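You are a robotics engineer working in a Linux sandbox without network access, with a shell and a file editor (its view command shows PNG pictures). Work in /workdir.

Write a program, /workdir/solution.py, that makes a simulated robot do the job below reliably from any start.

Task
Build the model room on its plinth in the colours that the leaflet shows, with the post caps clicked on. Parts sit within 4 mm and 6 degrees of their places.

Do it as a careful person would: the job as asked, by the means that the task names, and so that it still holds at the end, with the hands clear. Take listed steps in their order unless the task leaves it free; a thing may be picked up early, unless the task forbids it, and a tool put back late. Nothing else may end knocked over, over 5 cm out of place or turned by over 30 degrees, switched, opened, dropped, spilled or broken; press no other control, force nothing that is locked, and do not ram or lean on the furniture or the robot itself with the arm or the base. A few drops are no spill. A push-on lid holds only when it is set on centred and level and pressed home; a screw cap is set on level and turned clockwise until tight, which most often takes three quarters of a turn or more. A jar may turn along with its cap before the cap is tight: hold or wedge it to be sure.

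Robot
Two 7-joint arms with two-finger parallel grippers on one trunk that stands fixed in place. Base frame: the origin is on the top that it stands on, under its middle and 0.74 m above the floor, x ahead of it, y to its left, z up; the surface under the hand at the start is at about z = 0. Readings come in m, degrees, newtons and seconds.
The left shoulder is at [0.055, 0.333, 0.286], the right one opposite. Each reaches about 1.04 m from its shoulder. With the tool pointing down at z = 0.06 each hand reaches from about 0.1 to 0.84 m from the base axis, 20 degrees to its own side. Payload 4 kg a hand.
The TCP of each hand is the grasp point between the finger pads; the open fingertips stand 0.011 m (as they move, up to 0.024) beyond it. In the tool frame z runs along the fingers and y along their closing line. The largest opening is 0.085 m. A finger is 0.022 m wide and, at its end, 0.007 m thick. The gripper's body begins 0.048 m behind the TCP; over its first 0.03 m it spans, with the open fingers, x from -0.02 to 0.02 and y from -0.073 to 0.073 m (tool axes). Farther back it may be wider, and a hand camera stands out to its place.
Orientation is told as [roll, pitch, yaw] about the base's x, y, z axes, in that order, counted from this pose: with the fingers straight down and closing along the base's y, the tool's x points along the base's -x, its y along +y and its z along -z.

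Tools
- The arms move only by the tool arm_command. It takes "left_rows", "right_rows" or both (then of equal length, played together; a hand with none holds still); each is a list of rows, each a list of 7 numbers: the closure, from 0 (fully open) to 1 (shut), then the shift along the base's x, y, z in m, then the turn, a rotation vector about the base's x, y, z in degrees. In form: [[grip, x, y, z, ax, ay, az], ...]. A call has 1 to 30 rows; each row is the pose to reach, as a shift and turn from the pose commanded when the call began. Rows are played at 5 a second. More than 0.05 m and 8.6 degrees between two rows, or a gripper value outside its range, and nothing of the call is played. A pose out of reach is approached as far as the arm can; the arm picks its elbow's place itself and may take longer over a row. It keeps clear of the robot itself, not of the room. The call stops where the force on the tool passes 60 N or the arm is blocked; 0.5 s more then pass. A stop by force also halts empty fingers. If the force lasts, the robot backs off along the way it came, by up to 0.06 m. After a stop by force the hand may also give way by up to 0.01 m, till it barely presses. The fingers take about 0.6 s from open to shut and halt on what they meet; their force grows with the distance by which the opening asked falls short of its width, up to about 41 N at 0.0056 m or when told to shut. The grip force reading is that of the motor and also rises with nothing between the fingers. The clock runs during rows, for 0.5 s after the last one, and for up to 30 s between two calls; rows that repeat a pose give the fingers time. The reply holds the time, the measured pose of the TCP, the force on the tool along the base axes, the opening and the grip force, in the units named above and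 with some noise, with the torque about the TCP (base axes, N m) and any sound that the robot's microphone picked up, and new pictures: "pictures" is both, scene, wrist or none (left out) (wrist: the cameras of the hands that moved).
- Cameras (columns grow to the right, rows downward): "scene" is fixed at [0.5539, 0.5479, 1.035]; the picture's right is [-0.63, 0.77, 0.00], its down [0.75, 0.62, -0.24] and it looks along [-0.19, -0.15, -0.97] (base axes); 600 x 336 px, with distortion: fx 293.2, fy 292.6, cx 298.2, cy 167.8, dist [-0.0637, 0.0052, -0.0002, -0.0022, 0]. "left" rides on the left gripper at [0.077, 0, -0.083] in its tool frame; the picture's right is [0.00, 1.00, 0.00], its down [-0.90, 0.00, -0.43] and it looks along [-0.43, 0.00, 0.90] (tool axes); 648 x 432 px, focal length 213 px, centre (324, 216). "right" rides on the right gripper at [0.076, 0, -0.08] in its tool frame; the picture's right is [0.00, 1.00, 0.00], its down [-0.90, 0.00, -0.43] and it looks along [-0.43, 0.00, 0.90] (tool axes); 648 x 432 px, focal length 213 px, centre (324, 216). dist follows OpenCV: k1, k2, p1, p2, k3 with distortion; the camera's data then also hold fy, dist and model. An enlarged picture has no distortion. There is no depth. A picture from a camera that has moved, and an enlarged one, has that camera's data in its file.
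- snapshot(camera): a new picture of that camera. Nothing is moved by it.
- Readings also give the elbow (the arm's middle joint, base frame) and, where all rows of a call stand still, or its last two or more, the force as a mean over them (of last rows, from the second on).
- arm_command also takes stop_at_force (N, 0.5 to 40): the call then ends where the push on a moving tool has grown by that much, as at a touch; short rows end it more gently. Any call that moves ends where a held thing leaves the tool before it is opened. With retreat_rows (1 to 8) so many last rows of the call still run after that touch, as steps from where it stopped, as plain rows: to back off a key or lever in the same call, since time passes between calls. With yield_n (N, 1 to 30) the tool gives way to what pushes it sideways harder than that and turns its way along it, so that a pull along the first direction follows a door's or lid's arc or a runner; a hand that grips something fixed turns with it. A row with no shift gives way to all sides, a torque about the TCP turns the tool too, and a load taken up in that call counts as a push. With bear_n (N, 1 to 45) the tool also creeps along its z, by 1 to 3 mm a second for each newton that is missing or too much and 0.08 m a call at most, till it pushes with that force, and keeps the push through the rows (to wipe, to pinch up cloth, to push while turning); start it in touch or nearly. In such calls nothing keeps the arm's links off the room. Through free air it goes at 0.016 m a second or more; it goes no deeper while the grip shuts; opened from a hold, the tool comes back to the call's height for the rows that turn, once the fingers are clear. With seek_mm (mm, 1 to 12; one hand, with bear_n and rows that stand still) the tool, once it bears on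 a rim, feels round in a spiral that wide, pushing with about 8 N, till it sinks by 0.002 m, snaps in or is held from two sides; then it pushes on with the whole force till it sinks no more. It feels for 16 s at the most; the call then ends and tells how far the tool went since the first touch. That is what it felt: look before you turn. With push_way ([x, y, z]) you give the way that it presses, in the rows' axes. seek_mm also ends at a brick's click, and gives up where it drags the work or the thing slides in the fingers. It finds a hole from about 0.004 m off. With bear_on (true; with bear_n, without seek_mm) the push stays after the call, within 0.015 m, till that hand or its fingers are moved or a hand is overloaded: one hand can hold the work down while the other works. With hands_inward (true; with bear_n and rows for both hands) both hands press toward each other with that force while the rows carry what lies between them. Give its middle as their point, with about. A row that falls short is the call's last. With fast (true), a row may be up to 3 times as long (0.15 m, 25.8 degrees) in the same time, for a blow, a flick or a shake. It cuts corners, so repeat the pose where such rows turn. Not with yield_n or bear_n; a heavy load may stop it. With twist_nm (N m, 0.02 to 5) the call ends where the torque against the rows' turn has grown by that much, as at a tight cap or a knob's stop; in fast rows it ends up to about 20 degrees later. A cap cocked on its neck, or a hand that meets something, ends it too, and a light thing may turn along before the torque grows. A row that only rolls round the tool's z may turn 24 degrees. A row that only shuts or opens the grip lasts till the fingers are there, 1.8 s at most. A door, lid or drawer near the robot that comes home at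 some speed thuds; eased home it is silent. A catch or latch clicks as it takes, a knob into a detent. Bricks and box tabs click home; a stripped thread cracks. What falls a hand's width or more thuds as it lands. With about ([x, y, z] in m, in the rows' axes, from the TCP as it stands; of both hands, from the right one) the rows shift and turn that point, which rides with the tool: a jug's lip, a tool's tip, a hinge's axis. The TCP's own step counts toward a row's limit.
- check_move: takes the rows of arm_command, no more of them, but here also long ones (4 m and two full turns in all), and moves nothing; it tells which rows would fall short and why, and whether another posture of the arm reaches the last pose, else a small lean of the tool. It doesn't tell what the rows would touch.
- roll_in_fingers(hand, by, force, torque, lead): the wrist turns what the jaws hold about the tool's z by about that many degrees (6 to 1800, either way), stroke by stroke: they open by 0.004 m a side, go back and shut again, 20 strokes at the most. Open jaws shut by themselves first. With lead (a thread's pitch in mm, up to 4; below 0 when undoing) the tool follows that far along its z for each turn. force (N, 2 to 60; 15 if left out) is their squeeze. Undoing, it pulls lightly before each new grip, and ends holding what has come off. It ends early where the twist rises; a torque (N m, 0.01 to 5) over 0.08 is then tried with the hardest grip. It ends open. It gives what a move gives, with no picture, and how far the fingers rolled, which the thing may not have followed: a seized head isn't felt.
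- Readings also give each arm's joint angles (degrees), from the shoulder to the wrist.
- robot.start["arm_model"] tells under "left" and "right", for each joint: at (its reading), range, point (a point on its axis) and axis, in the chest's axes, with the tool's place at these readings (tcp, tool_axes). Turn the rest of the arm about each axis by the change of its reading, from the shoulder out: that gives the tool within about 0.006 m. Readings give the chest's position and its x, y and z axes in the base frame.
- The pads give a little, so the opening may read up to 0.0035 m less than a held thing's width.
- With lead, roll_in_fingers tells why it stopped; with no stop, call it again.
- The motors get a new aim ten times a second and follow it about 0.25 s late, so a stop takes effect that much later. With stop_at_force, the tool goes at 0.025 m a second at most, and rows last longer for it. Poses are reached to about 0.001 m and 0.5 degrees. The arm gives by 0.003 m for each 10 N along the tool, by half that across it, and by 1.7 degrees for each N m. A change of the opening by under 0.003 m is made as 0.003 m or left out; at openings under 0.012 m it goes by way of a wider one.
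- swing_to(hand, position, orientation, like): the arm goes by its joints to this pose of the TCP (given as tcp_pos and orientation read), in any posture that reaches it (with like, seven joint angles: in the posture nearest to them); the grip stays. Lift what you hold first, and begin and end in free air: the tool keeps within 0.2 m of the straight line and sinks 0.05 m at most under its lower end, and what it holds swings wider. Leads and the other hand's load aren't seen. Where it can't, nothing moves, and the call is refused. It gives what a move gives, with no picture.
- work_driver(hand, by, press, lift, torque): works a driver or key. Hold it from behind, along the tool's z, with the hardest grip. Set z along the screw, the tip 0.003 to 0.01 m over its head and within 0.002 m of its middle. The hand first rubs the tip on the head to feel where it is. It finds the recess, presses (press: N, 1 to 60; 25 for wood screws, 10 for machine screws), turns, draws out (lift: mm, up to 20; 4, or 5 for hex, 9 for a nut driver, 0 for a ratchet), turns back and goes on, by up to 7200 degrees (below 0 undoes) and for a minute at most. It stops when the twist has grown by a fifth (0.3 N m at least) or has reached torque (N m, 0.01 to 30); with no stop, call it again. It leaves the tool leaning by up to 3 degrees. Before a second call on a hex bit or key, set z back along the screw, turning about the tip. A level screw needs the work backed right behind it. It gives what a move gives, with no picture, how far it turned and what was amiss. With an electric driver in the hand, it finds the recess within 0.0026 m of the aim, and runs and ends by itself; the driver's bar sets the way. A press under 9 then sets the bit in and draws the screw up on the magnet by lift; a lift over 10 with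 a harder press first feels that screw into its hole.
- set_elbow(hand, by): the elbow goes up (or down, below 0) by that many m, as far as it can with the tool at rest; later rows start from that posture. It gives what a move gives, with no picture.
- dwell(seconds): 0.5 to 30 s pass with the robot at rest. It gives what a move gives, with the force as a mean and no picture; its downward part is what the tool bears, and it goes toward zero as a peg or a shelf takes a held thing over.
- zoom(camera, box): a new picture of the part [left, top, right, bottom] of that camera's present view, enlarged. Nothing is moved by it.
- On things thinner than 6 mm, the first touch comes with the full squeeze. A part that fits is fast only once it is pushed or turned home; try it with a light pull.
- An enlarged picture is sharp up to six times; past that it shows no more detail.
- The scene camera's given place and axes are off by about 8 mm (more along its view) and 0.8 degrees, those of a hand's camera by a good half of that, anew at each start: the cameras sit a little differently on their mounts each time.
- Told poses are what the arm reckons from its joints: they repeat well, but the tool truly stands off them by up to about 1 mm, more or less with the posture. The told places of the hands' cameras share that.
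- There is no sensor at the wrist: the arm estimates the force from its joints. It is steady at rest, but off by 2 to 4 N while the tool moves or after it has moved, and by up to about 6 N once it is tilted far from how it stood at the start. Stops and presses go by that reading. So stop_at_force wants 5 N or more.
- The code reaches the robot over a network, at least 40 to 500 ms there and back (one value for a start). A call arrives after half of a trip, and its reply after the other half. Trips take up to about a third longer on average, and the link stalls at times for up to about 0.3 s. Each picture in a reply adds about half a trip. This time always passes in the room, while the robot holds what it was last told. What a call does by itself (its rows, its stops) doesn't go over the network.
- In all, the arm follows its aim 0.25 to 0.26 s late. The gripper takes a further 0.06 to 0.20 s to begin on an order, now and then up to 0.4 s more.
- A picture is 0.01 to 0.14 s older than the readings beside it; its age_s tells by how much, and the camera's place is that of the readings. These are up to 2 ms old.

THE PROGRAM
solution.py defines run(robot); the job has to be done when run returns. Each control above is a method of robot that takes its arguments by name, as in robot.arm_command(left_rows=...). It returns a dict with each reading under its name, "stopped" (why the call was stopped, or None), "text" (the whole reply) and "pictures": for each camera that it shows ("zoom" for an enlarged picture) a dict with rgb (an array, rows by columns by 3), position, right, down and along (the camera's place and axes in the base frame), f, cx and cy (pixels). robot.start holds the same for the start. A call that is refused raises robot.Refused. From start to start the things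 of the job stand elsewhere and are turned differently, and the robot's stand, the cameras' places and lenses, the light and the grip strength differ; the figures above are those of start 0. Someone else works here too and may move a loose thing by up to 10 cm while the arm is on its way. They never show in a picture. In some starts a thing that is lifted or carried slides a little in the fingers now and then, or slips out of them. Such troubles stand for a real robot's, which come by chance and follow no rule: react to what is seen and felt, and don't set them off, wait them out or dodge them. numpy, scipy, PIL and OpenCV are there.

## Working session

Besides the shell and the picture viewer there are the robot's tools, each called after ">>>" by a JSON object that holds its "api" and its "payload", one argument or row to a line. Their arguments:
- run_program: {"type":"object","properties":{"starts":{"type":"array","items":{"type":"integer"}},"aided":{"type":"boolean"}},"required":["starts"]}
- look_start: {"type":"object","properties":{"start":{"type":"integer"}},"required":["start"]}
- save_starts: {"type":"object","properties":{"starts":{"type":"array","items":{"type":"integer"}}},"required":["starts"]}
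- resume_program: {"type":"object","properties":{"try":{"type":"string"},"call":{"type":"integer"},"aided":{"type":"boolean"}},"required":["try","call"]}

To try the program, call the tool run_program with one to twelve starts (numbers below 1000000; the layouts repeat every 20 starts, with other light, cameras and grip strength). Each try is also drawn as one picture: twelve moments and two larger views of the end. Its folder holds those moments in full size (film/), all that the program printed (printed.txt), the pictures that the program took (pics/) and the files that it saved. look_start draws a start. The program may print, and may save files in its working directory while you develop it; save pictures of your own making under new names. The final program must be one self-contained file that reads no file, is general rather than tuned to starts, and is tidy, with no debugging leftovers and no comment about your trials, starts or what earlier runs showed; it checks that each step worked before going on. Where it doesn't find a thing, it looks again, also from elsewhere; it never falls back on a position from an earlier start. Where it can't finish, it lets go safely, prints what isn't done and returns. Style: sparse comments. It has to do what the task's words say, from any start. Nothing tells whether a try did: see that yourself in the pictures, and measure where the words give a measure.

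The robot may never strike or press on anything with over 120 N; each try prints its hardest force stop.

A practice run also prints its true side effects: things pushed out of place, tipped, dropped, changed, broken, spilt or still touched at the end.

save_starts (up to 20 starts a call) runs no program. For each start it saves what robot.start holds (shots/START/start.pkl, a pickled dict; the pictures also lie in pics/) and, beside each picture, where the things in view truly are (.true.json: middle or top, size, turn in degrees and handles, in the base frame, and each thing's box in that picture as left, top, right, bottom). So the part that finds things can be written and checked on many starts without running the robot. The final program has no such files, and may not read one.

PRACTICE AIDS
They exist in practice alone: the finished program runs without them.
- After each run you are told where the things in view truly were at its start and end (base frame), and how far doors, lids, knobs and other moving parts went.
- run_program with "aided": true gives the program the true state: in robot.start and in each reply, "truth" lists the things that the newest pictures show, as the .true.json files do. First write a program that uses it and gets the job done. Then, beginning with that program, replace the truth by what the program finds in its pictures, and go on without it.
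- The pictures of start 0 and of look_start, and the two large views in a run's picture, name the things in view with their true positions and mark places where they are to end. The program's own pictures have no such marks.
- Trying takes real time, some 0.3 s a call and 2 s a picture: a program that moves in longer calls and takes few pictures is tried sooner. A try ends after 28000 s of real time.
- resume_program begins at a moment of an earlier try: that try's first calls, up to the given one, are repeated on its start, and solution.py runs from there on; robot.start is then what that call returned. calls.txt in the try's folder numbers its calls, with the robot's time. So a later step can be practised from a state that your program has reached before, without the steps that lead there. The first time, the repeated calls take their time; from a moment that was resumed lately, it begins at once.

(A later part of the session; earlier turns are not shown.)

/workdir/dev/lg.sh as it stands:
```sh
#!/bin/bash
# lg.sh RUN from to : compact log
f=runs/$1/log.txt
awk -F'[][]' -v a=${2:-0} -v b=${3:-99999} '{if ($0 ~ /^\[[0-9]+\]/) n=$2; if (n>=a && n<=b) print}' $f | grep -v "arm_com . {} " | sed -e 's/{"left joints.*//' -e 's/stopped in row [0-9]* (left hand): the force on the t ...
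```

>>> {"api": "run_program", "payload": {
  "starts": [13,6,0,14,15,17,4,39,23,29,32,45],
  "aided": true
}}

```text
start 13: the program ran to its end; ended at 917 s after 481 calls; force stops 0; side effects: none; picture: runs/025_start13/film.png
truly, at the start (base frame, m): model plinth middle [0.342, 0.341, 0.011], turned 88.0 degrees; grooved post middle [0.28, 0.536, 0.085], turned 90.0 degrees; grooved post middle [0.28, 0.59, 0.085], turned 90.0 degrees; grooved post middle [0.28, 0.644, 0.085], turned 90.0 degrees; green dado panel middle [0.39, 0.107, 0.029], turned 90.0 degrees; blue dado panel middle [0.434, 0.107, 0.029], turned 90.0 degrees; dado rail middle [0.395, 0.497, 0.007], turned 180.0 degrees; dado rail middle [0.478, 0.674, 0.006], turned 85.0 degrees; yellow window wall middle [0.258, 0.107, 0.042], turned 90.0 degrees; pink clock wall middle [0.346, 0.107, 0.042], turned 90.0 degrees; post cap middle [0.34, 0.534, 0.017], turned 90.0 degrees; post cap middle [0.473, 0.567, 0.009], turned 137.0 degrees; post cap middle [0.34, 0.646, 0.017], turned 90.0 degrees; grey window wall middle [0.302, 0.107, 0.042], turned 90.0 degrees; wall panel rack middle [0.346, 0.107, 0.01], turned 90.0 degrees; pump barrel middle [0.19, -0.1, 0.048], turned 90.0 degrees
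truly, at the end (base frame, m): model plinth middle [0.38, 0.335, 0.011], turned 88.0 degrees; grooved post middle [0.449, 0.26, 0.08], turned 87.0 degrees; grooved post middle [0.305, 0.267, 0.08], turned -3.0 degrees; grooved post middle [0.311, 0.41, 0.08], turned 178.0 degrees; green dado panel middle [0.308, 0.338, 0.043], turned 87.0 degrees; blue dado panel middle [0.377, 0.263, 0.043], turned 177.0 degrees; dado rail middle [0.377, 0.263, 0.071], turned 177.0 degrees; dado rail middle [0.308, 0.339, 0.071], turned 88.0 degrees; yellow window wall middle [0.308, 0.338, 0.112], turned -93.0 degrees; pink clock wall middle [0.376, 0.263, 0.112], turned 177.0 degrees; post cap middle [0.305, 0.267, 0.157], turned 73.0 degrees; post cap middle [0.449, 0.26, 0.157], turned -134.0 degrees; post cap middle [0.311, 0.41, 0.157], turned 163.0 degrees; dose collar middle [0.23, -0.255, 0.007], turned 90.0 degrees; grey window wall middle [0.303, 0.107, 0.042], turned 90.0 degrees; plunger knob middle [0.227, -0.18, 0.013], turned 90.0 degrees
left dado rail: the hand has no room to take the rail
The model room is built.

start 6: the program ran to its end; ended at 878 s after 474 calls; force stops 0; side effects: none; picture: runs/025_start6/film.png
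truly, at the start (base frame, m): model plinth middle [0.322, 0.36, 0.011], turned 155.0 degrees; grooved post middle [0.293, 0.552, 0.085], turned 83.0 degrees; grooved post middle [0.3, 0.605, 0.085], turned 83.0 degrees; grooved post middle [0.307, 0.659, 0.085], turned 83.0 degrees; green dado panel middle [0.401, 0.108, 0.029], turned 109.0 degrees; blue dado panel middle [0.442, 0.122, 0.029], turned 109.0 degrees; dado rail middle [0.42, 0.635, 0.015], turned 83.0 degrees; dado rail middle [0.459, 0.585, 0.015], turned 83.0 degrees; yellow window wall middle [0.276, 0.065, 0.042], turned 109.0 degrees; pink clock wall middle [0.359, 0.094, 0.042], turned 109.0 degrees; post cap middle [0.378, 0.602, 0.017], turned 83.0 degrees; post cap middle [0.404, 0.536, 0.017], turned -43.0 degrees; post cap middle [0.367, 0.653, 0.017], turned 83.0 degrees; grey window wall middle [0.317, 0.08, 0.042], turned 109.0 degrees; wall panel rack middle [0.359, 0.094, 0.01], turned 109.0 degrees; post rack middle [0.374, 0.596, 0.014], turned 83.0 degrees
truly, at the end (base frame, m): model plinth middle [0.38, 0.358, 0.011], turned 154.0 degrees; grooved post middle [0.414, 0.262, 0.08], turned 64.0 degrees; grooved post middle [0.477, 0.392, 0.08], turned 155.0 degrees; grooved post middle [0.285, 0.324, 0.08], turned -26.0 degrees; green dado panel middle [0.35, 0.293, 0.043], turned 155.0 degrees; blue dado panel middle [0.445, 0.327, 0.043], turned -116.0 degrees; dado rail middle [0.349, 0.293, 0.071], turned -26.0 degrees; dado rail middle [0.445, 0.327, 0.071], turned 64.0 degrees; yellow window wall middle [0.35, 0.293, 0.112], turned 154.0 degrees; pink clock wall middle [0.446, 0.327, 0.112], turned 64.0 degrees; post cap middle [0.477, 0.392, 0.158], turned -77.0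 degrees; post cap middle [0.414, 0.262, 0.157], turned -113.0 degrees; post cap middle [0.285, 0.324, 0.158], turned 87.0 degrees; dose collar middle [0.23, -0.255, 0.007], turned 90.0 degrees; plunger knob middle [0.227, -0.18, 0.013], turned 90.0 degrees; grey window wall middle [0.317, 0.08, 0.042], turned 109.0 degrees
The model room is built.

start 0: the program ran to its end; ended at 957 s after 469 calls; force stops 0; side effects: none; picture: runs/025_start0/film.png
truly, at the start (base frame, m): model plinth middle [0.314, 0.338, 0.011], turned -12.0 degrees; grooved post middle [0.33, 0.536, 0.085], turned 90.0 degrees; grooved post middle [0.33, 0.59, 0.085], turned 90.0 degrees; grooved post middle [0.33, 0.644, 0.085], turned 90.0 degrees; green dado panel middle [0.442, 0.068, 0.029], turned 75.0 degrees; blue dado panel middle [0.484, 0.057, 0.029], turned 75.0 degrees; dado rail middle [0.445, 0.59, 0.015], turned 90.0 degrees; dado rail middle [0.49, 0.59, 0.015], turned 90.0 degrees; yellow window wall middle [0.314, 0.101, 0.042], turned 75.0 degrees; pink clock wall middle [0.399, 0.079, 0.042], turned 75.0 degrees; post cap middle [0.375, 0.536, 0.017], turned -103.0 degrees; post cap middle [0.29, 0.503, 0.009], turned -59.0 degrees; post cap middle [0.39, 0.646, 0.017], turned 90.0 degrees; folded teal t-shirt middle [0.17, 0.725, 0.031], turned 91.0 degrees; roller sleeve middle [0.175, 0.925, 0.051], turned 90.0 degrees; folded teal t-shirt middle [0.16, 0.721, 0.01], turned 89.0 degrees
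truly, at the end (base frame, m): model plinth middle [0.371, 0.342, 0.011], turned -12.0 degrees; grooved post middle [0.315, 0.427, 0.08], turned -11.0 degrees; grooved post middle [0.286, 0.286, 0.08], turned 78.0 degrees; grooved post middle [0.456, 0.399, 0.08], turned -102.0 degrees; green dado panel middle [0.386, 0.413, 0.043], turned 169.0 degrees; blue dado panel middle [0.301, 0.357, 0.043], turned 79.0 degrees; dado rail middle [0.386, 0.413, 0.071], turned -12.0 degrees; dado rail middle [0.301, 0.357, 0.071], turned -102.0 degrees; yellow window wall middle [0.385, 0.413, 0.112], turned 168.0 degrees; pink clock wall middle [0.301, 0.356, 0.112], turned 79.0 degrees; post cap middle [0.315, 0.427, 0.157], turned -115.0 degrees; post cap middle [0.286, 0.286, 0.157], turned -41.0 degrees; post cap middle [0.456, 0.399, 0.157], turned 64.0 degrees; dose collar middle [0.28, -0.255, 0.007], turned 90.0 degrees; plunger knob middle [0.277, -0.18, 0.013], turned 90.0 degrees; stirring paddle middle [0.135, -0.245, 0.061], turned 90.0 degrees
The model room is built.

start 14: the program ran to its end; ended at 901 s after 434 calls; force stops 0; side effects: none; picture: runs/025_start14/film.png
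truly, at the start (base frame, m): model plinth middle [0.397, 0.373, 0.011], turned 86.0 degrees; grooved post middle [0.28, 0.536, 0.085], turned 90.0 degrees; grooved post middle [0.28, 0.59, 0.085], turned 90.0 degrees; grooved post middle [0.28, 0.644, 0.085], turned 90.0 degrees; green dado panel middle [0.372, 0.101, 0.029], turned 82.0 degrees; blue dado panel middle [0.416, 0.095, 0.029], turned 82.0 degrees; dado rail middle [0.395, 0.59, 0.015], turned 90.0 degrees; dado rail middle [0.44, 0.59, 0.015], turned 90.0 degrees; yellow window wall middle [0.241, 0.119, 0.042], turned 82.0 degrees; pink clock wall middle [0.328, 0.107, 0.042], turned 82.0 degrees; post cap middle [0.353, 0.655, 0.017], turned -64.0 degrees; post cap middle [0.24, 0.526, 0.013], turned -97.0 degrees; post cap middle [0.359, 0.587, 0.017], turned 161.0 degrees; folded teal t-shirt middle [0.12, 0.725, 0.031], turned 91.0 degrees; roller sleeve middle [0.125, 0.925, 0.051], turned 90.0 degrees; folded teal t-shirt middle [0.11, 0.721, 0.01], turned 89.0 degrees
truly, at the end (base frame, m): model plinth middle [0.397, 0.373, 0.011], turned 86.0 degrees; grooved post middle [0.321, 0.306, 0.08], turned 86.0 degrees; grooved post middle [0.331, 0.45, 0.08], turned 86.0 degrees; grooved post middle [0.464, 0.297, 0.08], turned -94.0 degrees; blue dado panel middle [0.393, 0.302, 0.043], turned 176.0 degrees; dado rail middle [0.326, 0.378, 0.071], turned 86.0 degrees; dado rail middle [0.393, 0.301, 0.071], turned -4.0 degrees; yellow window wall middle [0.326, 0.378, 0.112], turned -94.0 degrees; pink clock wall middle [0.393, 0.302, 0.112], turned 176.0 degrees; post cap middle [0.239, 0.526, 0.013], turned -98.0 degrees; dose collar middle [0.23, -0.255, 0.007], turned 90.0 degrees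; grey window wall middle [0.285, 0.113, 0.042], turned 82.0 degrees; plunger knob middle [0.227, -0.18, 0.013], turned 90.0 degrees; barrel cap middle [0.16, -0.22, 0.009], turned 90.0 degrees; wall panel rack middle [0.328, 0.107, 0.01], turned 82.0 degrees; stirring paddle middle [0.085, -0.245, 0.061], turned 90.0 degrees
post cap 1: the left hand did not get where it was sent
post cap 1: the left hand did not get where it was sent
post cap 1: the left hand did not get where it was sent
post cap 1: the left hand did not get where it was sent
post cap 1: the left hand did not get where it was sent
post cap 1: the left hand did not get where it was sent
post cap 1: the left hand did not get where it was sent
post cap 1: the left hand did not get where it was sent
post cap 1: the left hand did not get where it was sent
Not done: post cap 1, post cap 2, post cap 3

start 15: the program did not end by itself; ended at 43 s after 25 calls; force stops 0; side effects: none; picture: runs/025_start15/film.png
truly, at the start (base frame, m): model plinth middle [0.263, 0.347, 0.011], turned 11.0 degrees; grooved post middle [0.28, 0.536, 0.085], turned 90.0 degrees; grooved post middle [0.28, 0.59, 0.085], turned 90.0 degrees; grooved post middle [0.28, 0.644, 0.085], turned 90.0 degrees; green dado panel middle [0.367, 0.103, 0.029], turned 72.0 degrees; blue dado panel middle [0.409, 0.089, 0.029], turned 72.0 degrees; dado rail middle [0.395, 0.59, 0.015], turned 90.0 degrees; dado rail middle [0.44, 0.59, 0.015], turned 90.0 degrees; yellow window wall middle [0.242, 0.143, 0.042], turned 72.0 degrees; pink clock wall middle [0.325, 0.116, 0.042], turned 72.0 degrees; post cap middle [0.34, 0.534, 0.017], turned 90.0 degrees; post cap middle [0.34, 0.59, 0.017], turned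 90.0 degrees; post cap middle [0.271, 0.497, 0.009], turned 93.0 degrees; grey window wall middle [0.284, 0.13, 0.042], turned 72.0 degrees; wall panel rack middle [0.325, 0.116, 0.01], turned 72.0 degrees; folded teal t-shirt middle [0.12, 0.725, 0.031], turned 91.0 degrees
truly, at the end (base frame, m): model plinth middle [0.263, 0.347, 0.011], turned 11.0 degrees; grooved post middle [0.28, 0.536, 0.085], turned 90.0 degrees; grooved post middle [0.28, 0.59, 0.085], turned 90.0 degrees; grooved post middle [0.28, 0.644, 0.085], turned 90.0 degrees; green dado panel middle [0.367, 0.103, 0.029], turned 72.0 degrees; blue dado panel middle [0.409, 0.089, 0.029], turned 72.0 degrees; dado rail middle [0.395, 0.59, 0.015], turned 90.0 degrees; dado rail middle [0.44, 0.59, 0.015], turned 90.0 degrees; yellow window wall middle [0.242, 0.143, 0.042], turned 72.0 degrees; pink clock wall middle [0.325, 0.116, 0.042], turned 72.0 degrees; post cap middle [0.34, 0.534, 0.017], turned 90.0 degrees; post cap middle [0.34, 0.59, 0.017], turned 90.0 degrees; post cap middle [0.271, 0.497, 0.009], turned 93.0 degrees; post rack middle [0.355, 0.59, 0.014], turned 90.0 degrees; folded teal t-shirt middle [0.12, 0.725, 0.031], turned 91.0 degrees; folded teal t-shirt middle [0.11, 0.721, 0.01], turned 89.0 degrees

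start 17: the program ran to its end; ended at 909 s after 454 calls; force stops 0; side effects: none; picture: runs/025_start17/film.png
truly, at the start (base frame, m): model plinth middle [0.341, 0.36, 0.011], turned -155.0 degrees; grooved post middle [0.28, 0.536, 0.085], turned 90.0 degrees; grooved post middle [0.28, 0.59, 0.085], turned 90.0 degrees; grooved post middle [0.28, 0.644, 0.085], turned 90.0 degrees; green dado panel middle [0.406, 0.075, 0.029], turned 93.0 degrees; blue dado panel middle [0.45, 0.077, 0.029], turned 93.0 degrees; dado rail middle [0.395, 0.59, 0.015], turned 90.0 degrees; dado rail middle [0.44, 0.59, 0.015], turned 90.0 degrees; yellow window wall middle [0.274, 0.068, 0.042], turned 93.0 degrees; pink clock wall middle [0.362, 0.072, 0.042], turned 93.0 degrees; post cap middle [0.324, 0.546, 0.017], turned 32.0 degrees; post cap middle [0.358, 0.601, 0.017], turned -135.0 degrees; post cap middle [0.34, 0.646, 0.017], turned 90.0 degrees; grey window wall middle [0.318, 0.07, 0.042], turned 93.0 degrees; wall panel rack middle [0.362, 0.072, 0.01], turned 93.0 degrees; folded teal t-shirt middle [0.12, 0.725, 0.031], turned 91.0 degrees
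truly, at the end (base frame, m): model plinth middle [0.342, 0.36, 0.011], turned -155.0 degrees; grooved post middle [0.438, 0.326, 0.08], turned -65.0 degrees; grooved post middle [0.376, 0.456, 0.08], turned 25.0 degrees; grooved post middle [0.308, 0.264, 0.08], turned -155.0 degrees; green dado panel middle [0.373, 0.295, 0.043], turned -155.0 degrees; blue dado panel middle [0.407, 0.39, 0.043], turned -65.0 degrees; dado rail middle [0.373, 0.295, 0.071], turned 25.0 degrees; dado rail middle [0.407, 0.39, 0.071], turned -65.0 degrees; yellow window wall middle [0.373, 0.295, 0.112], turned -155.0 degrees; pink clock wall middle [0.407, 0.39, 0.112], turned 116.0 degrees; post cap middle [0.308, 0.264, 0.157], turned 57.0 degrees; post cap middle [0.376, 0.456, 0.157], turned 115.0 degrees; post cap middle [0.438, 0.326, 0.157], turned 145.0 degrees; dose collar middle [0.23, -0.255, 0.007], turned 90.0 degrees; plunger knob middle [0.227, -0.18, 0.013], turned 90.0 degrees; grey window wall middle [0.318, 0.07, 0.042], turned 93.0 degrees
The model room is built.

start 4: the program ran to its end; ended at 849 s after 460 calls; force stops 0; side effects: none; picture: runs/025_start4/film.png
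truly, at the start (base frame, m): model plinth middle [0.366, 0.36, 0.011], turned -138.0 degrees; grooved post middle [0.28, 0.536, 0.085], turned 90.0 degrees; grooved post middle [0.28, 0.59, 0.085], turned 90.0 degrees; grooved post middle [0.28, 0.644, 0.085], turned 90.0 degrees; green dado panel middle [0.403, 0.077, 0.029], turned 85.0 degrees; blue dado panel middle [0.447, 0.073, 0.029], turned 85.0 degrees; dado rail middle [0.395, 0.59, 0.015], turned 90.0 degrees; dado rail middle [0.44, 0.59, 0.015], turned 90.0 degrees; yellow window wall middle [0.272, 0.088, 0.042], turned 85.0 degrees; pink clock wall middle [0.359, 0.08, 0.042], turned 85.0 degrees; post cap middle [0.34, 0.534, 0.017], turned 90.0 degrees; post cap middle [0.34, 0.59, 0.017], turned 90.0 degrees; post cap middle [0.34, 0.646, 0.017], turned 90.0 degrees; grey window wall middle [0.316, 0.084, 0.042], turned 85.0 degrees; wall panel rack middle [0.359, 0.08, 0.01], turned 85.0 degrees; post rack middle [0.355, 0.59, 0.014], turned 90.0 degrees
truly, at the end (base frame, m): model plinth middle [0.367, 0.36, 0.011], turned -138.0 degrees; grooved post middle [0.469, 0.354, 0.08], turned 132.0 degrees; grooved post middle [0.372, 0.462, 0.08], turned 42.0 degrees; grooved post middle [0.361, 0.258, 0.08], turned -48.0 degrees; green dado panel middle [0.415, 0.307, 0.043], turned -138.0 degrees; blue dado panel middle [0.42, 0.408, 0.043], turned 132.0 degrees; dado rail middle [0.416, 0.306, 0.071], turned 42.0 degrees; dado rail middle [0.42, 0.408, 0.071], turned -48.0 degrees; yellow window wall middle [0.415, 0.306, 0.112], turned -138.0 degrees; pink clock wall middle [0.42, 0.409, 0.112], turned -48.0 degrees; post cap middle [0.469, 0.354, 0.157], turned -123.0 degrees; post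 cap middle [0.372, 0.462, 0.158], turned 42.0 degrees; post cap middle [0.361, 0.258, 0.157], turned 102.0 degrees; dose collar middle [0.23, -0.255, 0.007], turned 90.0 degrees; plunger knob middle [0.227, -0.18, 0.013], turned 90.0 degrees; grey window wall middle [0.315, 0.084, 0.042], turned 85.0 degrees
The model room is built.

start 39: the program ran to its end; ended at 903 s after 458 calls; force stops 0; side effects: none; picture: runs/025_start39/film.png
truly, at the start (base frame, m): model plinth middle [0.317, 0.354, 0.011], turned -83.0 degrees; grooved post middle [0.287, 0.544, 0.085], turned 85.0 degrees; grooved post middle [0.292, 0.598, 0.085], turned 85.0 degrees; grooved post middle [0.297, 0.651, 0.085], turned 85.0 degrees; green dado panel middle [0.382, 0.115, 0.029], turned 93.0 degrees; blue dado panel middle [0.426, 0.117, 0.029], turned 93.0 degrees; dado rail middle [0.407, 0.587, 0.015], turned 85.0 degrees; dado rail middle [0.467, 0.673, 0.014], turned 77.0 degrees; yellow window wall middle [0.25, 0.108, 0.042], turned 93.0 degrees; pink clock wall middle [0.338, 0.113, 0.042], turned 93.0 degrees; post cap middle [0.371, 0.582, 0.017], turned 98.0 degrees; post cap middle [0.24, 0.546, 0.009], turned 117.0 degrees; post cap middle [0.362, 0.52, 0.017], turned 54.0 degrees; grey window wall middle [0.294, 0.11, 0.042], turned 93.0 degrees; wall panel rack middle [0.338, 0.113, 0.01], turned 93.0 degrees; post rack middle [0.367, 0.591, 0.014], turned 85.0 degrees
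truly, at the end (base frame, m): model plinth middle [0.346, 0.365, 0.011], turned -83.0 degrees; grooved post middle [0.408, 0.446, 0.08], turned -83.0 degrees; grooved post middle [0.265, 0.427, 0.08], turned 97.0 degrees; grooved post middle [0.426, 0.303, 0.08], turned 97.0 degrees; green dado panel middle [0.417, 0.374, 0.043], turned -83.0 degrees; blue dado panel middle [0.337, 0.436, 0.043], turned -173.0 degrees; dado rail middle [0.417, 0.374, 0.071], turned 97.0 degrees; dado rail middle [0.336, 0.436, 0.071], turned 7.0 degrees; yellow window wall middle [0.417, 0.374, 0.112], turned -82.0 degrees; pink clock wall middle [0.337, 0.437, 0.112], turned -173.0 degrees; post cap middle [0.426, 0.303, 0.157], turned -29.0 degrees; post cap middle [0.265, 0.427, 0.157], turned 124.0 degrees; post cap middle [0.408, 0.446, 0.157], turned 90.0 degrees; dose collar middle [0.23, -0.255, 0.007], turned 90.0 degrees; grey window wall middle [0.293, 0.111, 0.042], turned 93.0 degrees; plunger knob middle [0.227, -0.18, 0.013], turned 90.0 degrees
The model room is built.

start 23: the program ran to its end; ended at 1117 s after 476 calls; force stops 0; side effects: none; picture: runs/025_start23/film.png
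truly, at the start (base frame, m): model plinth middle [0.355, 0.353, 0.011], turned 29.0 degrees; grooved post middle [0.28, 0.536, 0.085], turned 90.0 degrees; grooved post middle [0.28, 0.59, 0.085], turned 90.0 degrees; grooved post middle [0.28, 0.644, 0.085], turned 90.0 degrees; green dado panel middle [0.4, 0.077, 0.029], turned 105.0 degrees; blue dado panel middle [0.442, 0.088, 0.029], turned 105.0 degrees; dado rail middle [0.395, 0.59, 0.015], turned 90.0 degrees; dado rail middle [0.44, 0.59, 0.015], turned 90.0 degrees; yellow window wall middle [0.273, 0.042, 0.042], turned 105.0 degrees; pink clock wall middle [0.358, 0.065, 0.042], turned 105.0 degrees; post cap middle [0.34, 0.534, 0.017], turned 90.0 degrees; post cap middle [0.354, 0.58, 0.017], turned 71.0 degrees; post cap middle [0.357, 0.629, 0.017], turned -132.0 degrees; grey window wall middle [0.315, 0.054, 0.042], turned 105.0 degrees; wall panel rack middle [0.358, 0.065, 0.01], turned 105.0 degrees; pump barrel middle [0.19, -0.1, 0.048], turned 90.0 degrees
truly, at the end (base frame, m): model plinth middle [0.372, 0.357, 0.011], turned 30.0 degrees; grooved post middle [0.398, 0.455, 0.08], turned 30.0 degrees; grooved post middle [0.346, 0.258, 0.08], turned -60.0 degrees; grooved post middle [0.274, 0.383, 0.08], turned 30.0 degrees; green dado panel middle [0.336, 0.419, 0.043], turned -150.0 degrees; blue dado panel middle [0.31, 0.321, 0.043], turned 120.0 degrees; dado rail middle [0.336, 0.419, 0.071], turned 30.0 degrees; dado rail middle [0.31, 0.321, 0.071], turned -60.0 degrees; yellow window wall middle [0.335, 0.419, 0.112], turned -150.0 degrees; pink clock wall middle [0.309, 0.321, 0.112], turned 120.0 degrees; post cap middle [0.274, 0.383, 0.157], turned -30.0 degrees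; post cap middle [0.347, 0.258, 0.158], turned -5.0 degrees; post cap middle [0.398, 0.455, 0.157], turned -146.0 degrees; dose collar middle [0.23, -0.255, 0.007], turned 90.0 degrees; plunger knob middle [0.227, -0.18, 0.013], turned 90.0 degrees; barrel cap middle [0.16, -0.22, 0.009], turned 90.0 degrees
green dado panel: the part slipped out of the fingers
The model room is built.

start 29: the program ran to its end; ended at 1049 s after 493 calls; force stops 0; side effects: none; picture: runs/025_start29/film.png
truly, at the start (base frame, m): model plinth middle [0.328, 0.334, 0.011], turned 167.0 degrees; grooved post middle [0.28, 0.536, 0.085], turned 90.0 degrees; grooved post middle [0.28, 0.59, 0.085], turned 90.0 degrees; grooved post middle [0.28, 0.644, 0.085], turned 90.0 degrees; green dado panel middle [0.405, 0.056, 0.029], turned 80.0 degrees; blue dado panel middle [0.449, 0.048, 0.029], turned 80.0 degrees; dado rail middle [0.395, 0.59, 0.015], turned 90.0 degrees; dado rail middle [0.44, 0.59, 0.015], turned 90.0 degrees; yellow window wall middle [0.275, 0.079, 0.042], turned 80.0 degrees; pink clock wall middle [0.362, 0.064, 0.042], turned 80.0 degrees; post cap middle [0.331, 0.716, 0.009], turned -48.0 degrees; post cap middle [0.389, 0.741, 0.009], turned -179.0 degrees; post cap middle [0.351, 0.625, 0.017], turned 14.0 degrees; folded teal t-shirt middle [0.12, 0.725, 0.031], turned 91.0 degrees; roller sleeve middle [0.125, 0.925, 0.051], turned 90.0 degrees; folded teal t-shirt middle [0.11, 0.721, 0.01], turned 89.0 degrees
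truly, at the end (base frame, m): model plinth middle [0.411, 0.358, 0.011], turned 169.0 degrees; grooved post middle [0.468, 0.274, 0.08], turned -101.0 degrees; grooved post middle [0.327, 0.301, 0.08], turned 79.0 degrees; grooved post middle [0.495, 0.415, 0.08], turned -101.0 degrees; green dado panel middle [0.397, 0.288, 0.043], turned 169.0 degrees; blue dado panel middle [0.482, 0.344, 0.043], turned 79.0 degrees; dado rail middle [0.482, 0.344, 0.071], turned 79.0 degrees; dado rail middle [0.398, 0.287, 0.071], turned -11.0 degrees; yellow window wall middle [0.398, 0.287, 0.112], turned 169.0 degrees; pink clock wall middle [0.482, 0.344, 0.112], turned 80.0 degrees; post cap middle [0.468, 0.274, 0.157], turned 121.0 degrees; post cap middle [0.495, 0.415, 0.158], turned -93.0 degrees; post cap middle [0.327, 0.301, 0.157], turned -13.0 degrees; dose collar middle [0.23, -0.255, 0.007], turned 90.0 degrees; plunger knob middle [0.227, -0.18, 0.013], turned 90.0 degrees; grey window wall middle [0.319, 0.072, 0.042], turned 80.0 degrees
post cap 3: the part slipped out of the fingers
The model room is built.

start 32: the program ran to its end; ended at 955 s after 478 calls; force stops 0; side effects: none; picture: runs/025_start32/film.png
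truly, at the start (base frame, m): model plinth middle [0.33, 0.376, 0.011], turned 90.0 degrees; grooved post middle [0.28, 0.536, 0.085], turned 90.0 degrees; grooved post middle [0.28, 0.59, 0.085], turned 90.0 degrees; grooved post middle [0.28, 0.644, 0.085], turned 90.0 degrees; green dado panel middle [0.362, 0.08, 0.029], turned 58.0 degrees; blue dado panel middle [0.399, 0.056, 0.029], turned 58.0 degrees; dado rail middle [0.395, 0.59, 0.015], turned 90.0 degrees; dado rail middle [0.458, 0.514, 0.015], turned 83.0 degrees; yellow window wall middle [0.249, 0.149, 0.042], turned 58.0 degrees; pink clock wall middle [0.324, 0.103, 0.042], turned 58.0 degrees; post cap middle [0.34, 0.534, 0.017], turned 90.0 degrees; post cap middle [0.34, 0.59, 0.017], turned 90.0 degrees; post cap middle [0.237, 0.57, 0.009], turned 110.0 degrees; grey window wall middle [0.287, 0.126, 0.042], turned 58.0 degrees; wall panel rack middle [0.324, 0.103, 0.01], turned 58.0 degrees; folded teal t-shirt middle [0.12, 0.725, 0.031], turned 91.0 degrees
truly, at the end (base frame, m): model plinth middle [0.375, 0.322, 0.011], turned 88.0 degrees; grooved post middle [0.301, 0.252, 0.08], turned 87.0 degrees; grooved post middle [0.445, 0.247, 0.08], turned 88.0 degrees; grooved post middle [0.306, 0.396, 0.08], turned -2.0 degrees; green dado panel middle [0.304, 0.325, 0.043], turned -92.0 degrees; blue dado panel middle [0.373, 0.249, 0.043], turned 178.0 degrees; dado rail middle [0.304, 0.324, 0.071], turned 88.0 degrees; dado rail middle [0.372, 0.249, 0.071], turned -2.0 degrees; yellow window wall middle [0.304, 0.325, 0.112], turned -92.0 degrees; pink clock wall middle [0.373, 0.25, 0.112], turned 178.0 degrees; post cap middle [0.301, 0.252, 0.157], turned 28.0 degrees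; post cap middle [0.306, 0.396, 0.157], turned -17.0 degrees; post cap middle [0.445, 0.247, 0.157], turned -73.0 degrees; dose collar middle [0.23, -0.255, 0.007], turned 90.0 degrees; grey window wall middle [0.287, 0.126, 0.042], turned 58.0 degrees; plunger knob middle [0.227, -0.18, 0.013], turned 90.0 degrees
The model room is built.

start 45: the program ran to its end; ended at 262 s after 108 calls; force stops 0; side effects: none; picture: runs/025_start45/film.png
truly, at the start (base frame, m): model plinth middle [0.307, 0.333, 0.011], turned -178.0 degrees; grooved post middle [0.283, 0.544, 0.085], turned 85.0 degrees; grooved post middle [0.288, 0.598, 0.085], turned 85.0 degrees; grooved post middle [0.292, 0.652, 0.085], turned 85.0 degrees; green dado panel middle [0.365, 0.119, 0.029], turned 122.0 degrees; blue dado panel middle [0.403, 0.142, 0.029], turned 122.0 degrees; dado rail middle [0.402, 0.589, 0.015], turned 85.0 degrees; dado rail middle [0.447, 0.585, 0.015], turned 85.0 degrees; yellow window wall middle [0.253, 0.05, 0.042], turned 122.0 degrees; pink clock wall middle [0.328, 0.096, 0.042], turned 122.0 degrees; post cap middle [0.343, 0.537, 0.017], turned 85.0 degrees; post cap middle [0.348, 0.593, 0.017], turned 85.0 degrees; post cap middle [0.352, 0.649, 0.017], turned 85.0 degrees; folded teal t-shirt middle [0.12, 0.725, 0.031], turned 91.0 degrees; grey window wall middle [0.29, 0.073, 0.042], turned 122.0 degrees; roller sleeve middle [0.125, 0.925, 0.051], turned 90.0 degrees
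truly, at the end (base frame, m): model plinth middle [0.338, 0.319, 0.011], turned -178.0 degrees; grooved post middle [0.412, 0.249, 0.08], turned -88.0 degrees; grooved post middle [0.288, 0.598, 0.085], turned 85.0 degrees; grooved post middle [0.292, 0.652, 0.085], turned 85.0 degrees; green dado panel middle [0.365, 0.119, 0.029], turned 122.0 degrees; blue dado panel middle [0.403, 0.142, 0.029], turned 122.0 degrees; dado rail middle [0.402, 0.589, 0.015], turned 85.0 degrees; dado rail middle [0.447, 0.585, 0.015], turned 85.0 degrees; yellow window wall middle [0.253, 0.05, 0.042], turned 122.0 degrees; pink clock wall middle [0.328, 0.096, 0.042], turned 122.0 degrees; post cap middle [0.343, 0.537, 0.017], turned 85.0 degrees; post cap middle [0.347, 0.593, 0.017], turned 85.0 degrees; post cap middle [0.352, 0.649, 0.017], turned 85.0 degrees; dose collar middle [0.23, -0.255, 0.007], turned 90.0 degrees; plunger knob middle [0.227, -0.18, 0.013], turned 90.0 degrees; barrel cap middle [0.16, -0.22, 0.009], turned 90.0 degrees
post 2: the left hand did not get where it was sent
post 2: the left hand did not get where it was sent
post 2: the left hand did not get where it was sent
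post 2: the left hand did not get where it was sent
post 2: the left hand did not get where it was sent
post 2: the left hand did not get where it was sent
post 2: the left hand did not get where it was sent
post 2: the left hand did not get where it was sent
post 2: the left hand did not get where it was sent
Not done: post 2, post 3, blue dado panel, green dado panel, left dado rail, right dado rail, pink clock wall, yellow window wall, post cap 1, post cap 2, post cap 3
```

```bash
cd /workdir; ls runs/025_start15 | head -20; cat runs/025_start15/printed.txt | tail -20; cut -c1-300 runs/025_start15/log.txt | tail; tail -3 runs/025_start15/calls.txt
```

```text
calls.txt
film
film.png
log.txt
moves.txt
pics
printed.txt
solution.py
23 40.8 s snapshot
24 42.7 s arm_command
25 42.8 s snapshot
```

```bash
cd /workdir && dev/lg.sh 025_start45 55 110 190 | head -40; awk -F'[][]' '$2>=56 && $2<=80' runs/025_start45/moves.txt | cut -c1-150; echo; dev/lg.sh 025_start14 370 440 190 | head -30; awk -F'[][]' '$2>=385 && $2<=402' runs/025_start14/moves.txt | cut -c1-150
```

```text
[55]   measure_hold -> post/whi q0.88 s0.71 n135 (412.4,253.5,103.0)y91.7t0.3 true(412,254,103)y-88t0 hold(0.9,0.2,44.1)(-0.2,-0.1,0.0)
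[57]  plant -> True tcp(411.6,251.8,128.8) seat(412.5,250.3,129.3) () true(412,250,85)y-88t1
[66]  find_in_place -> off(-0.1,-0.1,0.6)t0.2 seat(412.4,249.1,85.1) true(412,249,85)y-88t0
[66]  measure_pegs -> (-72.1,72.0)
[66] do =========== post 2 t=196 cpu=45
[67]   !! inspect Trouble('the left hand did not get where it was sent')
[70] do =========== post 2 t=204 cpu=46
[71]   !! inspect Trouble('the left hand did not get where it was sent')
[74] do =========== post 2 t=209 cpu=46
[75]   !! inspect Trouble('the left hand did not get where it was sent')
[78] do =========== post 2 t=214 cpu=46
[79]   !! inspect Trouble('the left hand did not get where it was sent')
[82] do =========== post 2 t=219 cpu=46
[83]   !! inspect Trouble('the left hand did not get where it was sent')
[86] do =========== post 2 t=224 cpu=46
[87]   !! inspect Trouble('the left hand did not get where it was sent')
[90] do =========== post 2 t=230 cpu=46
[91]   !! inspect Trouble('the left hand did not get where it was sent')
[94] do =========== post 2 t=235 cpu=46
[95]   !! inspect Trouble('the left hand did not get where it was sent')
[98] do =========== post 2 t=240 cpu=46
[99]   !! inspect Trouble('the left hand did not get where it was sent')
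[99] check ===========
[106] check -> SCORE t=258 0.7/0 143.5/0 144.5/0 180.2/0 131.1/0 271.9/0 351.9/0 249.9/0 226.7/0 327.0/0 332.5/0 210.3/0
[56] arm l  (412.6,250.4,148.9) F (-0.3,0.6,-0.3) w 0.0219  
[57] arm l bear=12 seek=3 (411.6,251.8,128.8) F (0.4,-3.5,9.8) w 0.0219  
[58] arm l  (411.6,251.9,128.8) F (0.2,0.2,0.9) w 0.0313  
[59] arm l  (410.1,254.0,170.7) F (0.6,-1.6,0.5) w 0.0313  
[60] arm l  (337.7,319.8,202.8) F (0.2,-0.6,1.9) w 0.0313  
[62] arm l  (337.8,319.9,203.3) F (0.5,0.8,-0.2) w 0.0313  
[64] arm l  (338.3,320.0,204.3) F (0.3,0.0,1.1) w 0.0313  
[65] set l hand=left by=0.07186809495562019 (337.9,320.0,204.1) F (0.2,-0.9,1.3) w 0.0313  
[67] arm l  (300.8,597.5,204.7) F (0.5,-0.3,-0.3) w 0.0313  
[68] arm r  (359.3,-329.5,329.7) F (-0.7,-2.0,-0.5) w 0.0853  
[69] arm l  (300.8,597.2,204.8) F (0.5,-0.3,-0.3) w 0.04  
[70] arm l  (300.6,597.0,235.5) F (1.2,0.2,-0.2) w 0.04  
[71] arm l  (301.6,606.2,235.7) F (1.9,-0.2,0.4) w 0.04  
[72] arm r  (359.3,-329.4,329.7) F (-0.7,-2.0,-0.6) w 0.0853  
[73] arm l  (301.6,606.4,235.5) F (1.8,-0.2,0.3) w 0.0491  
[74] arm l  (301.5,606.9,266.6) F (0.9,0.3,0.2) w 0.0491  
[75] arm l  (300.2,611.9,266.0) F (0.7,-0.6,0.8) w 0.0491  
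[76] arm r  (360.4,-329.1,329.6) F (-0.6,-2.5,-0.5) w 0.0853  
[77] arm l  (300.2,611.7,265.9) F (0.7,-0.7,0.8) w 0.0581  
[78] arm l  (300.1,611.3,296.6) F (0.7,-0.5,-0.5) w 0.0581  
[79] arm l  (299.1,615.9,295.5) F (0.9,-0.3,0.3) w 0.0581  
[80] arm r  (360.4,-329.2,329.6) F (-0.8,-2.4,-0.5) w 0.0853  

[372]  measure_hold -> wall/yel q1.15 s0.91 n144 (370.7,376.0,209.4)y-93.7t0.3 true(371,376,209)y-94t0 hold(3.0,-0.2,28.4)(-0.1,9.8,-0.0)
[372]  measure_pegs -> (-72.6,71.8) (72.0,71.7)
[382]  slide_in -> True tcp(325.7,379.6,140.7) seat(325.2,379.5,140.4) (0,) true(326,378,112)y-94t0
[391]  find_in_place -> off(-0.2,-0.3,0.3)t0.3 seat(325.1,377.7,111.9) true(326,378,112)y-94t0
[391]  measure_pegs -> (-72.1,71.8) (72.1,71.8) (-72.0,-72.2)
[391] do =========== post cap 1 t=834 cpu=85
[392]   !! inspect Trouble('the left hand did not get where it was sent')
[395] do =========== post cap 1 t=842 cpu=85
[396]   !! inspect Trouble('the left hand did not get where it was sent')
[399] do =========== post cap 1 t=846 cpu=85
[400]   !! inspect Trouble('the left hand did not get where it was sent')
[403] do =========== post cap 1 t=851 cpu=85
[404]   !! inspect Trouble('the left hand did not get where it was sent')
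[407] do =========== post cap 1 t=856 cpu=85
[408]   !! inspect Trouble('the left hand did not get where it was sent')
[411] do =========== post cap 1 t=861 cpu=85
[412]   !! inspect Trouble('the left hand did not get where it was sent')
[415] do =========== post cap 1 t=866 cpu=85
[416]   !! inspect Trouble('the left hand did not get where it was sent')
[419] do =========== post cap 1 t=871 cpu=86
[420]   !! inspect Trouble('the left hand did not get where it was sent')
[423] do =========== post cap 1 t=875 cpu=86
[424]   !! inspect Trouble('the left hand did not get where it was sent')
[424] check ===========
[432]  find_in_place -> off(0.2,-0.9,-0.0)t0.1 seat(392.3,301.0,112.0) true(393,302,112)y176t0
[432]  find_in_place -> off(-0.2,-0.3,0.1)t0.5 seat(325.3,377.6,111.9) true(326,378,112)y-94t0
[432] check -> SCORE t=897 0.9/0 0.8/0 0.9/0 1.3/0 0.8/0 1.0/0 0.8/0 1.3/0 0.8/0 274.8/28 186.3/28 339.5/0
[385] arm l  (396.8,372.1,204.2) F (-0.6,0.5,-0.9) w 0.0148  
[386] set l hand=left by=0.08574519048219875 (396.9,372.7,204.2) F (1.1,0.4,-0.8) w 0.0148  
[388] arm l  (396.8,372.9,204.7) F (0.6,0.5,-0.8) w 0.0148  
[390] arm l  (397.0,372.9,204.7) F (-0.3,0.2,0.2) w 0.0148  
[392] arm l  (360.3,603.9,205.2) F (-0.9,0.3,-1.3) w 0.0148  
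[393] arm r  (359.6,-330.4,330.3) F (0.7,-1.0,1.9) w 0.0852  
[394] arm l  (360.4,604.1,205.4) F (-0.7,0.3,-1.5) w 0.024  
[395] arm l  (360.1,603.9,235.3) F (0.3,0.1,-0.4) w 0.024  
[396] arm l  (360.0,607.6,235.6) F (-0.2,-0.6,-0.4) w 0.024  
[397] arm r  (359.9,-329.3,330.4) F (2.1,-1.1,1.9) w 0.0852  
[398] arm l  (360.0,607.6,235.7) F (-0.2,-0.6,-0.3) w 0.0328  
[399] arm l  (360.8,607.8,266.1) F (0.0,0.6,-1.1) w 0.0328  
[400] arm l  (359.4,610.5,265.6) F (-0.3,-0.3,-0.6) w 0.0328  
[401] arm r  (359.5,-330.0,330.3) F (1.9,-1.9,2.2) w 0.0852  
[402] arm l  (359.4,610.5,265.6) F (-0.3,-0.2,-0.6) w 0.042  
```

```bash
cd /workdir; wc -l dev/src/*
```

```text
  188 dev/src/p1_geometry.py
  182 dev/src/p2_parts.py
  430 dev/src/p3_vision.py
  236 dev/src/p4_arm.py
  172 dev/src/p5_plan.py
  258 dev/src/p6_job.py
  528 dev/src/p7_build.py
 1994 total
```

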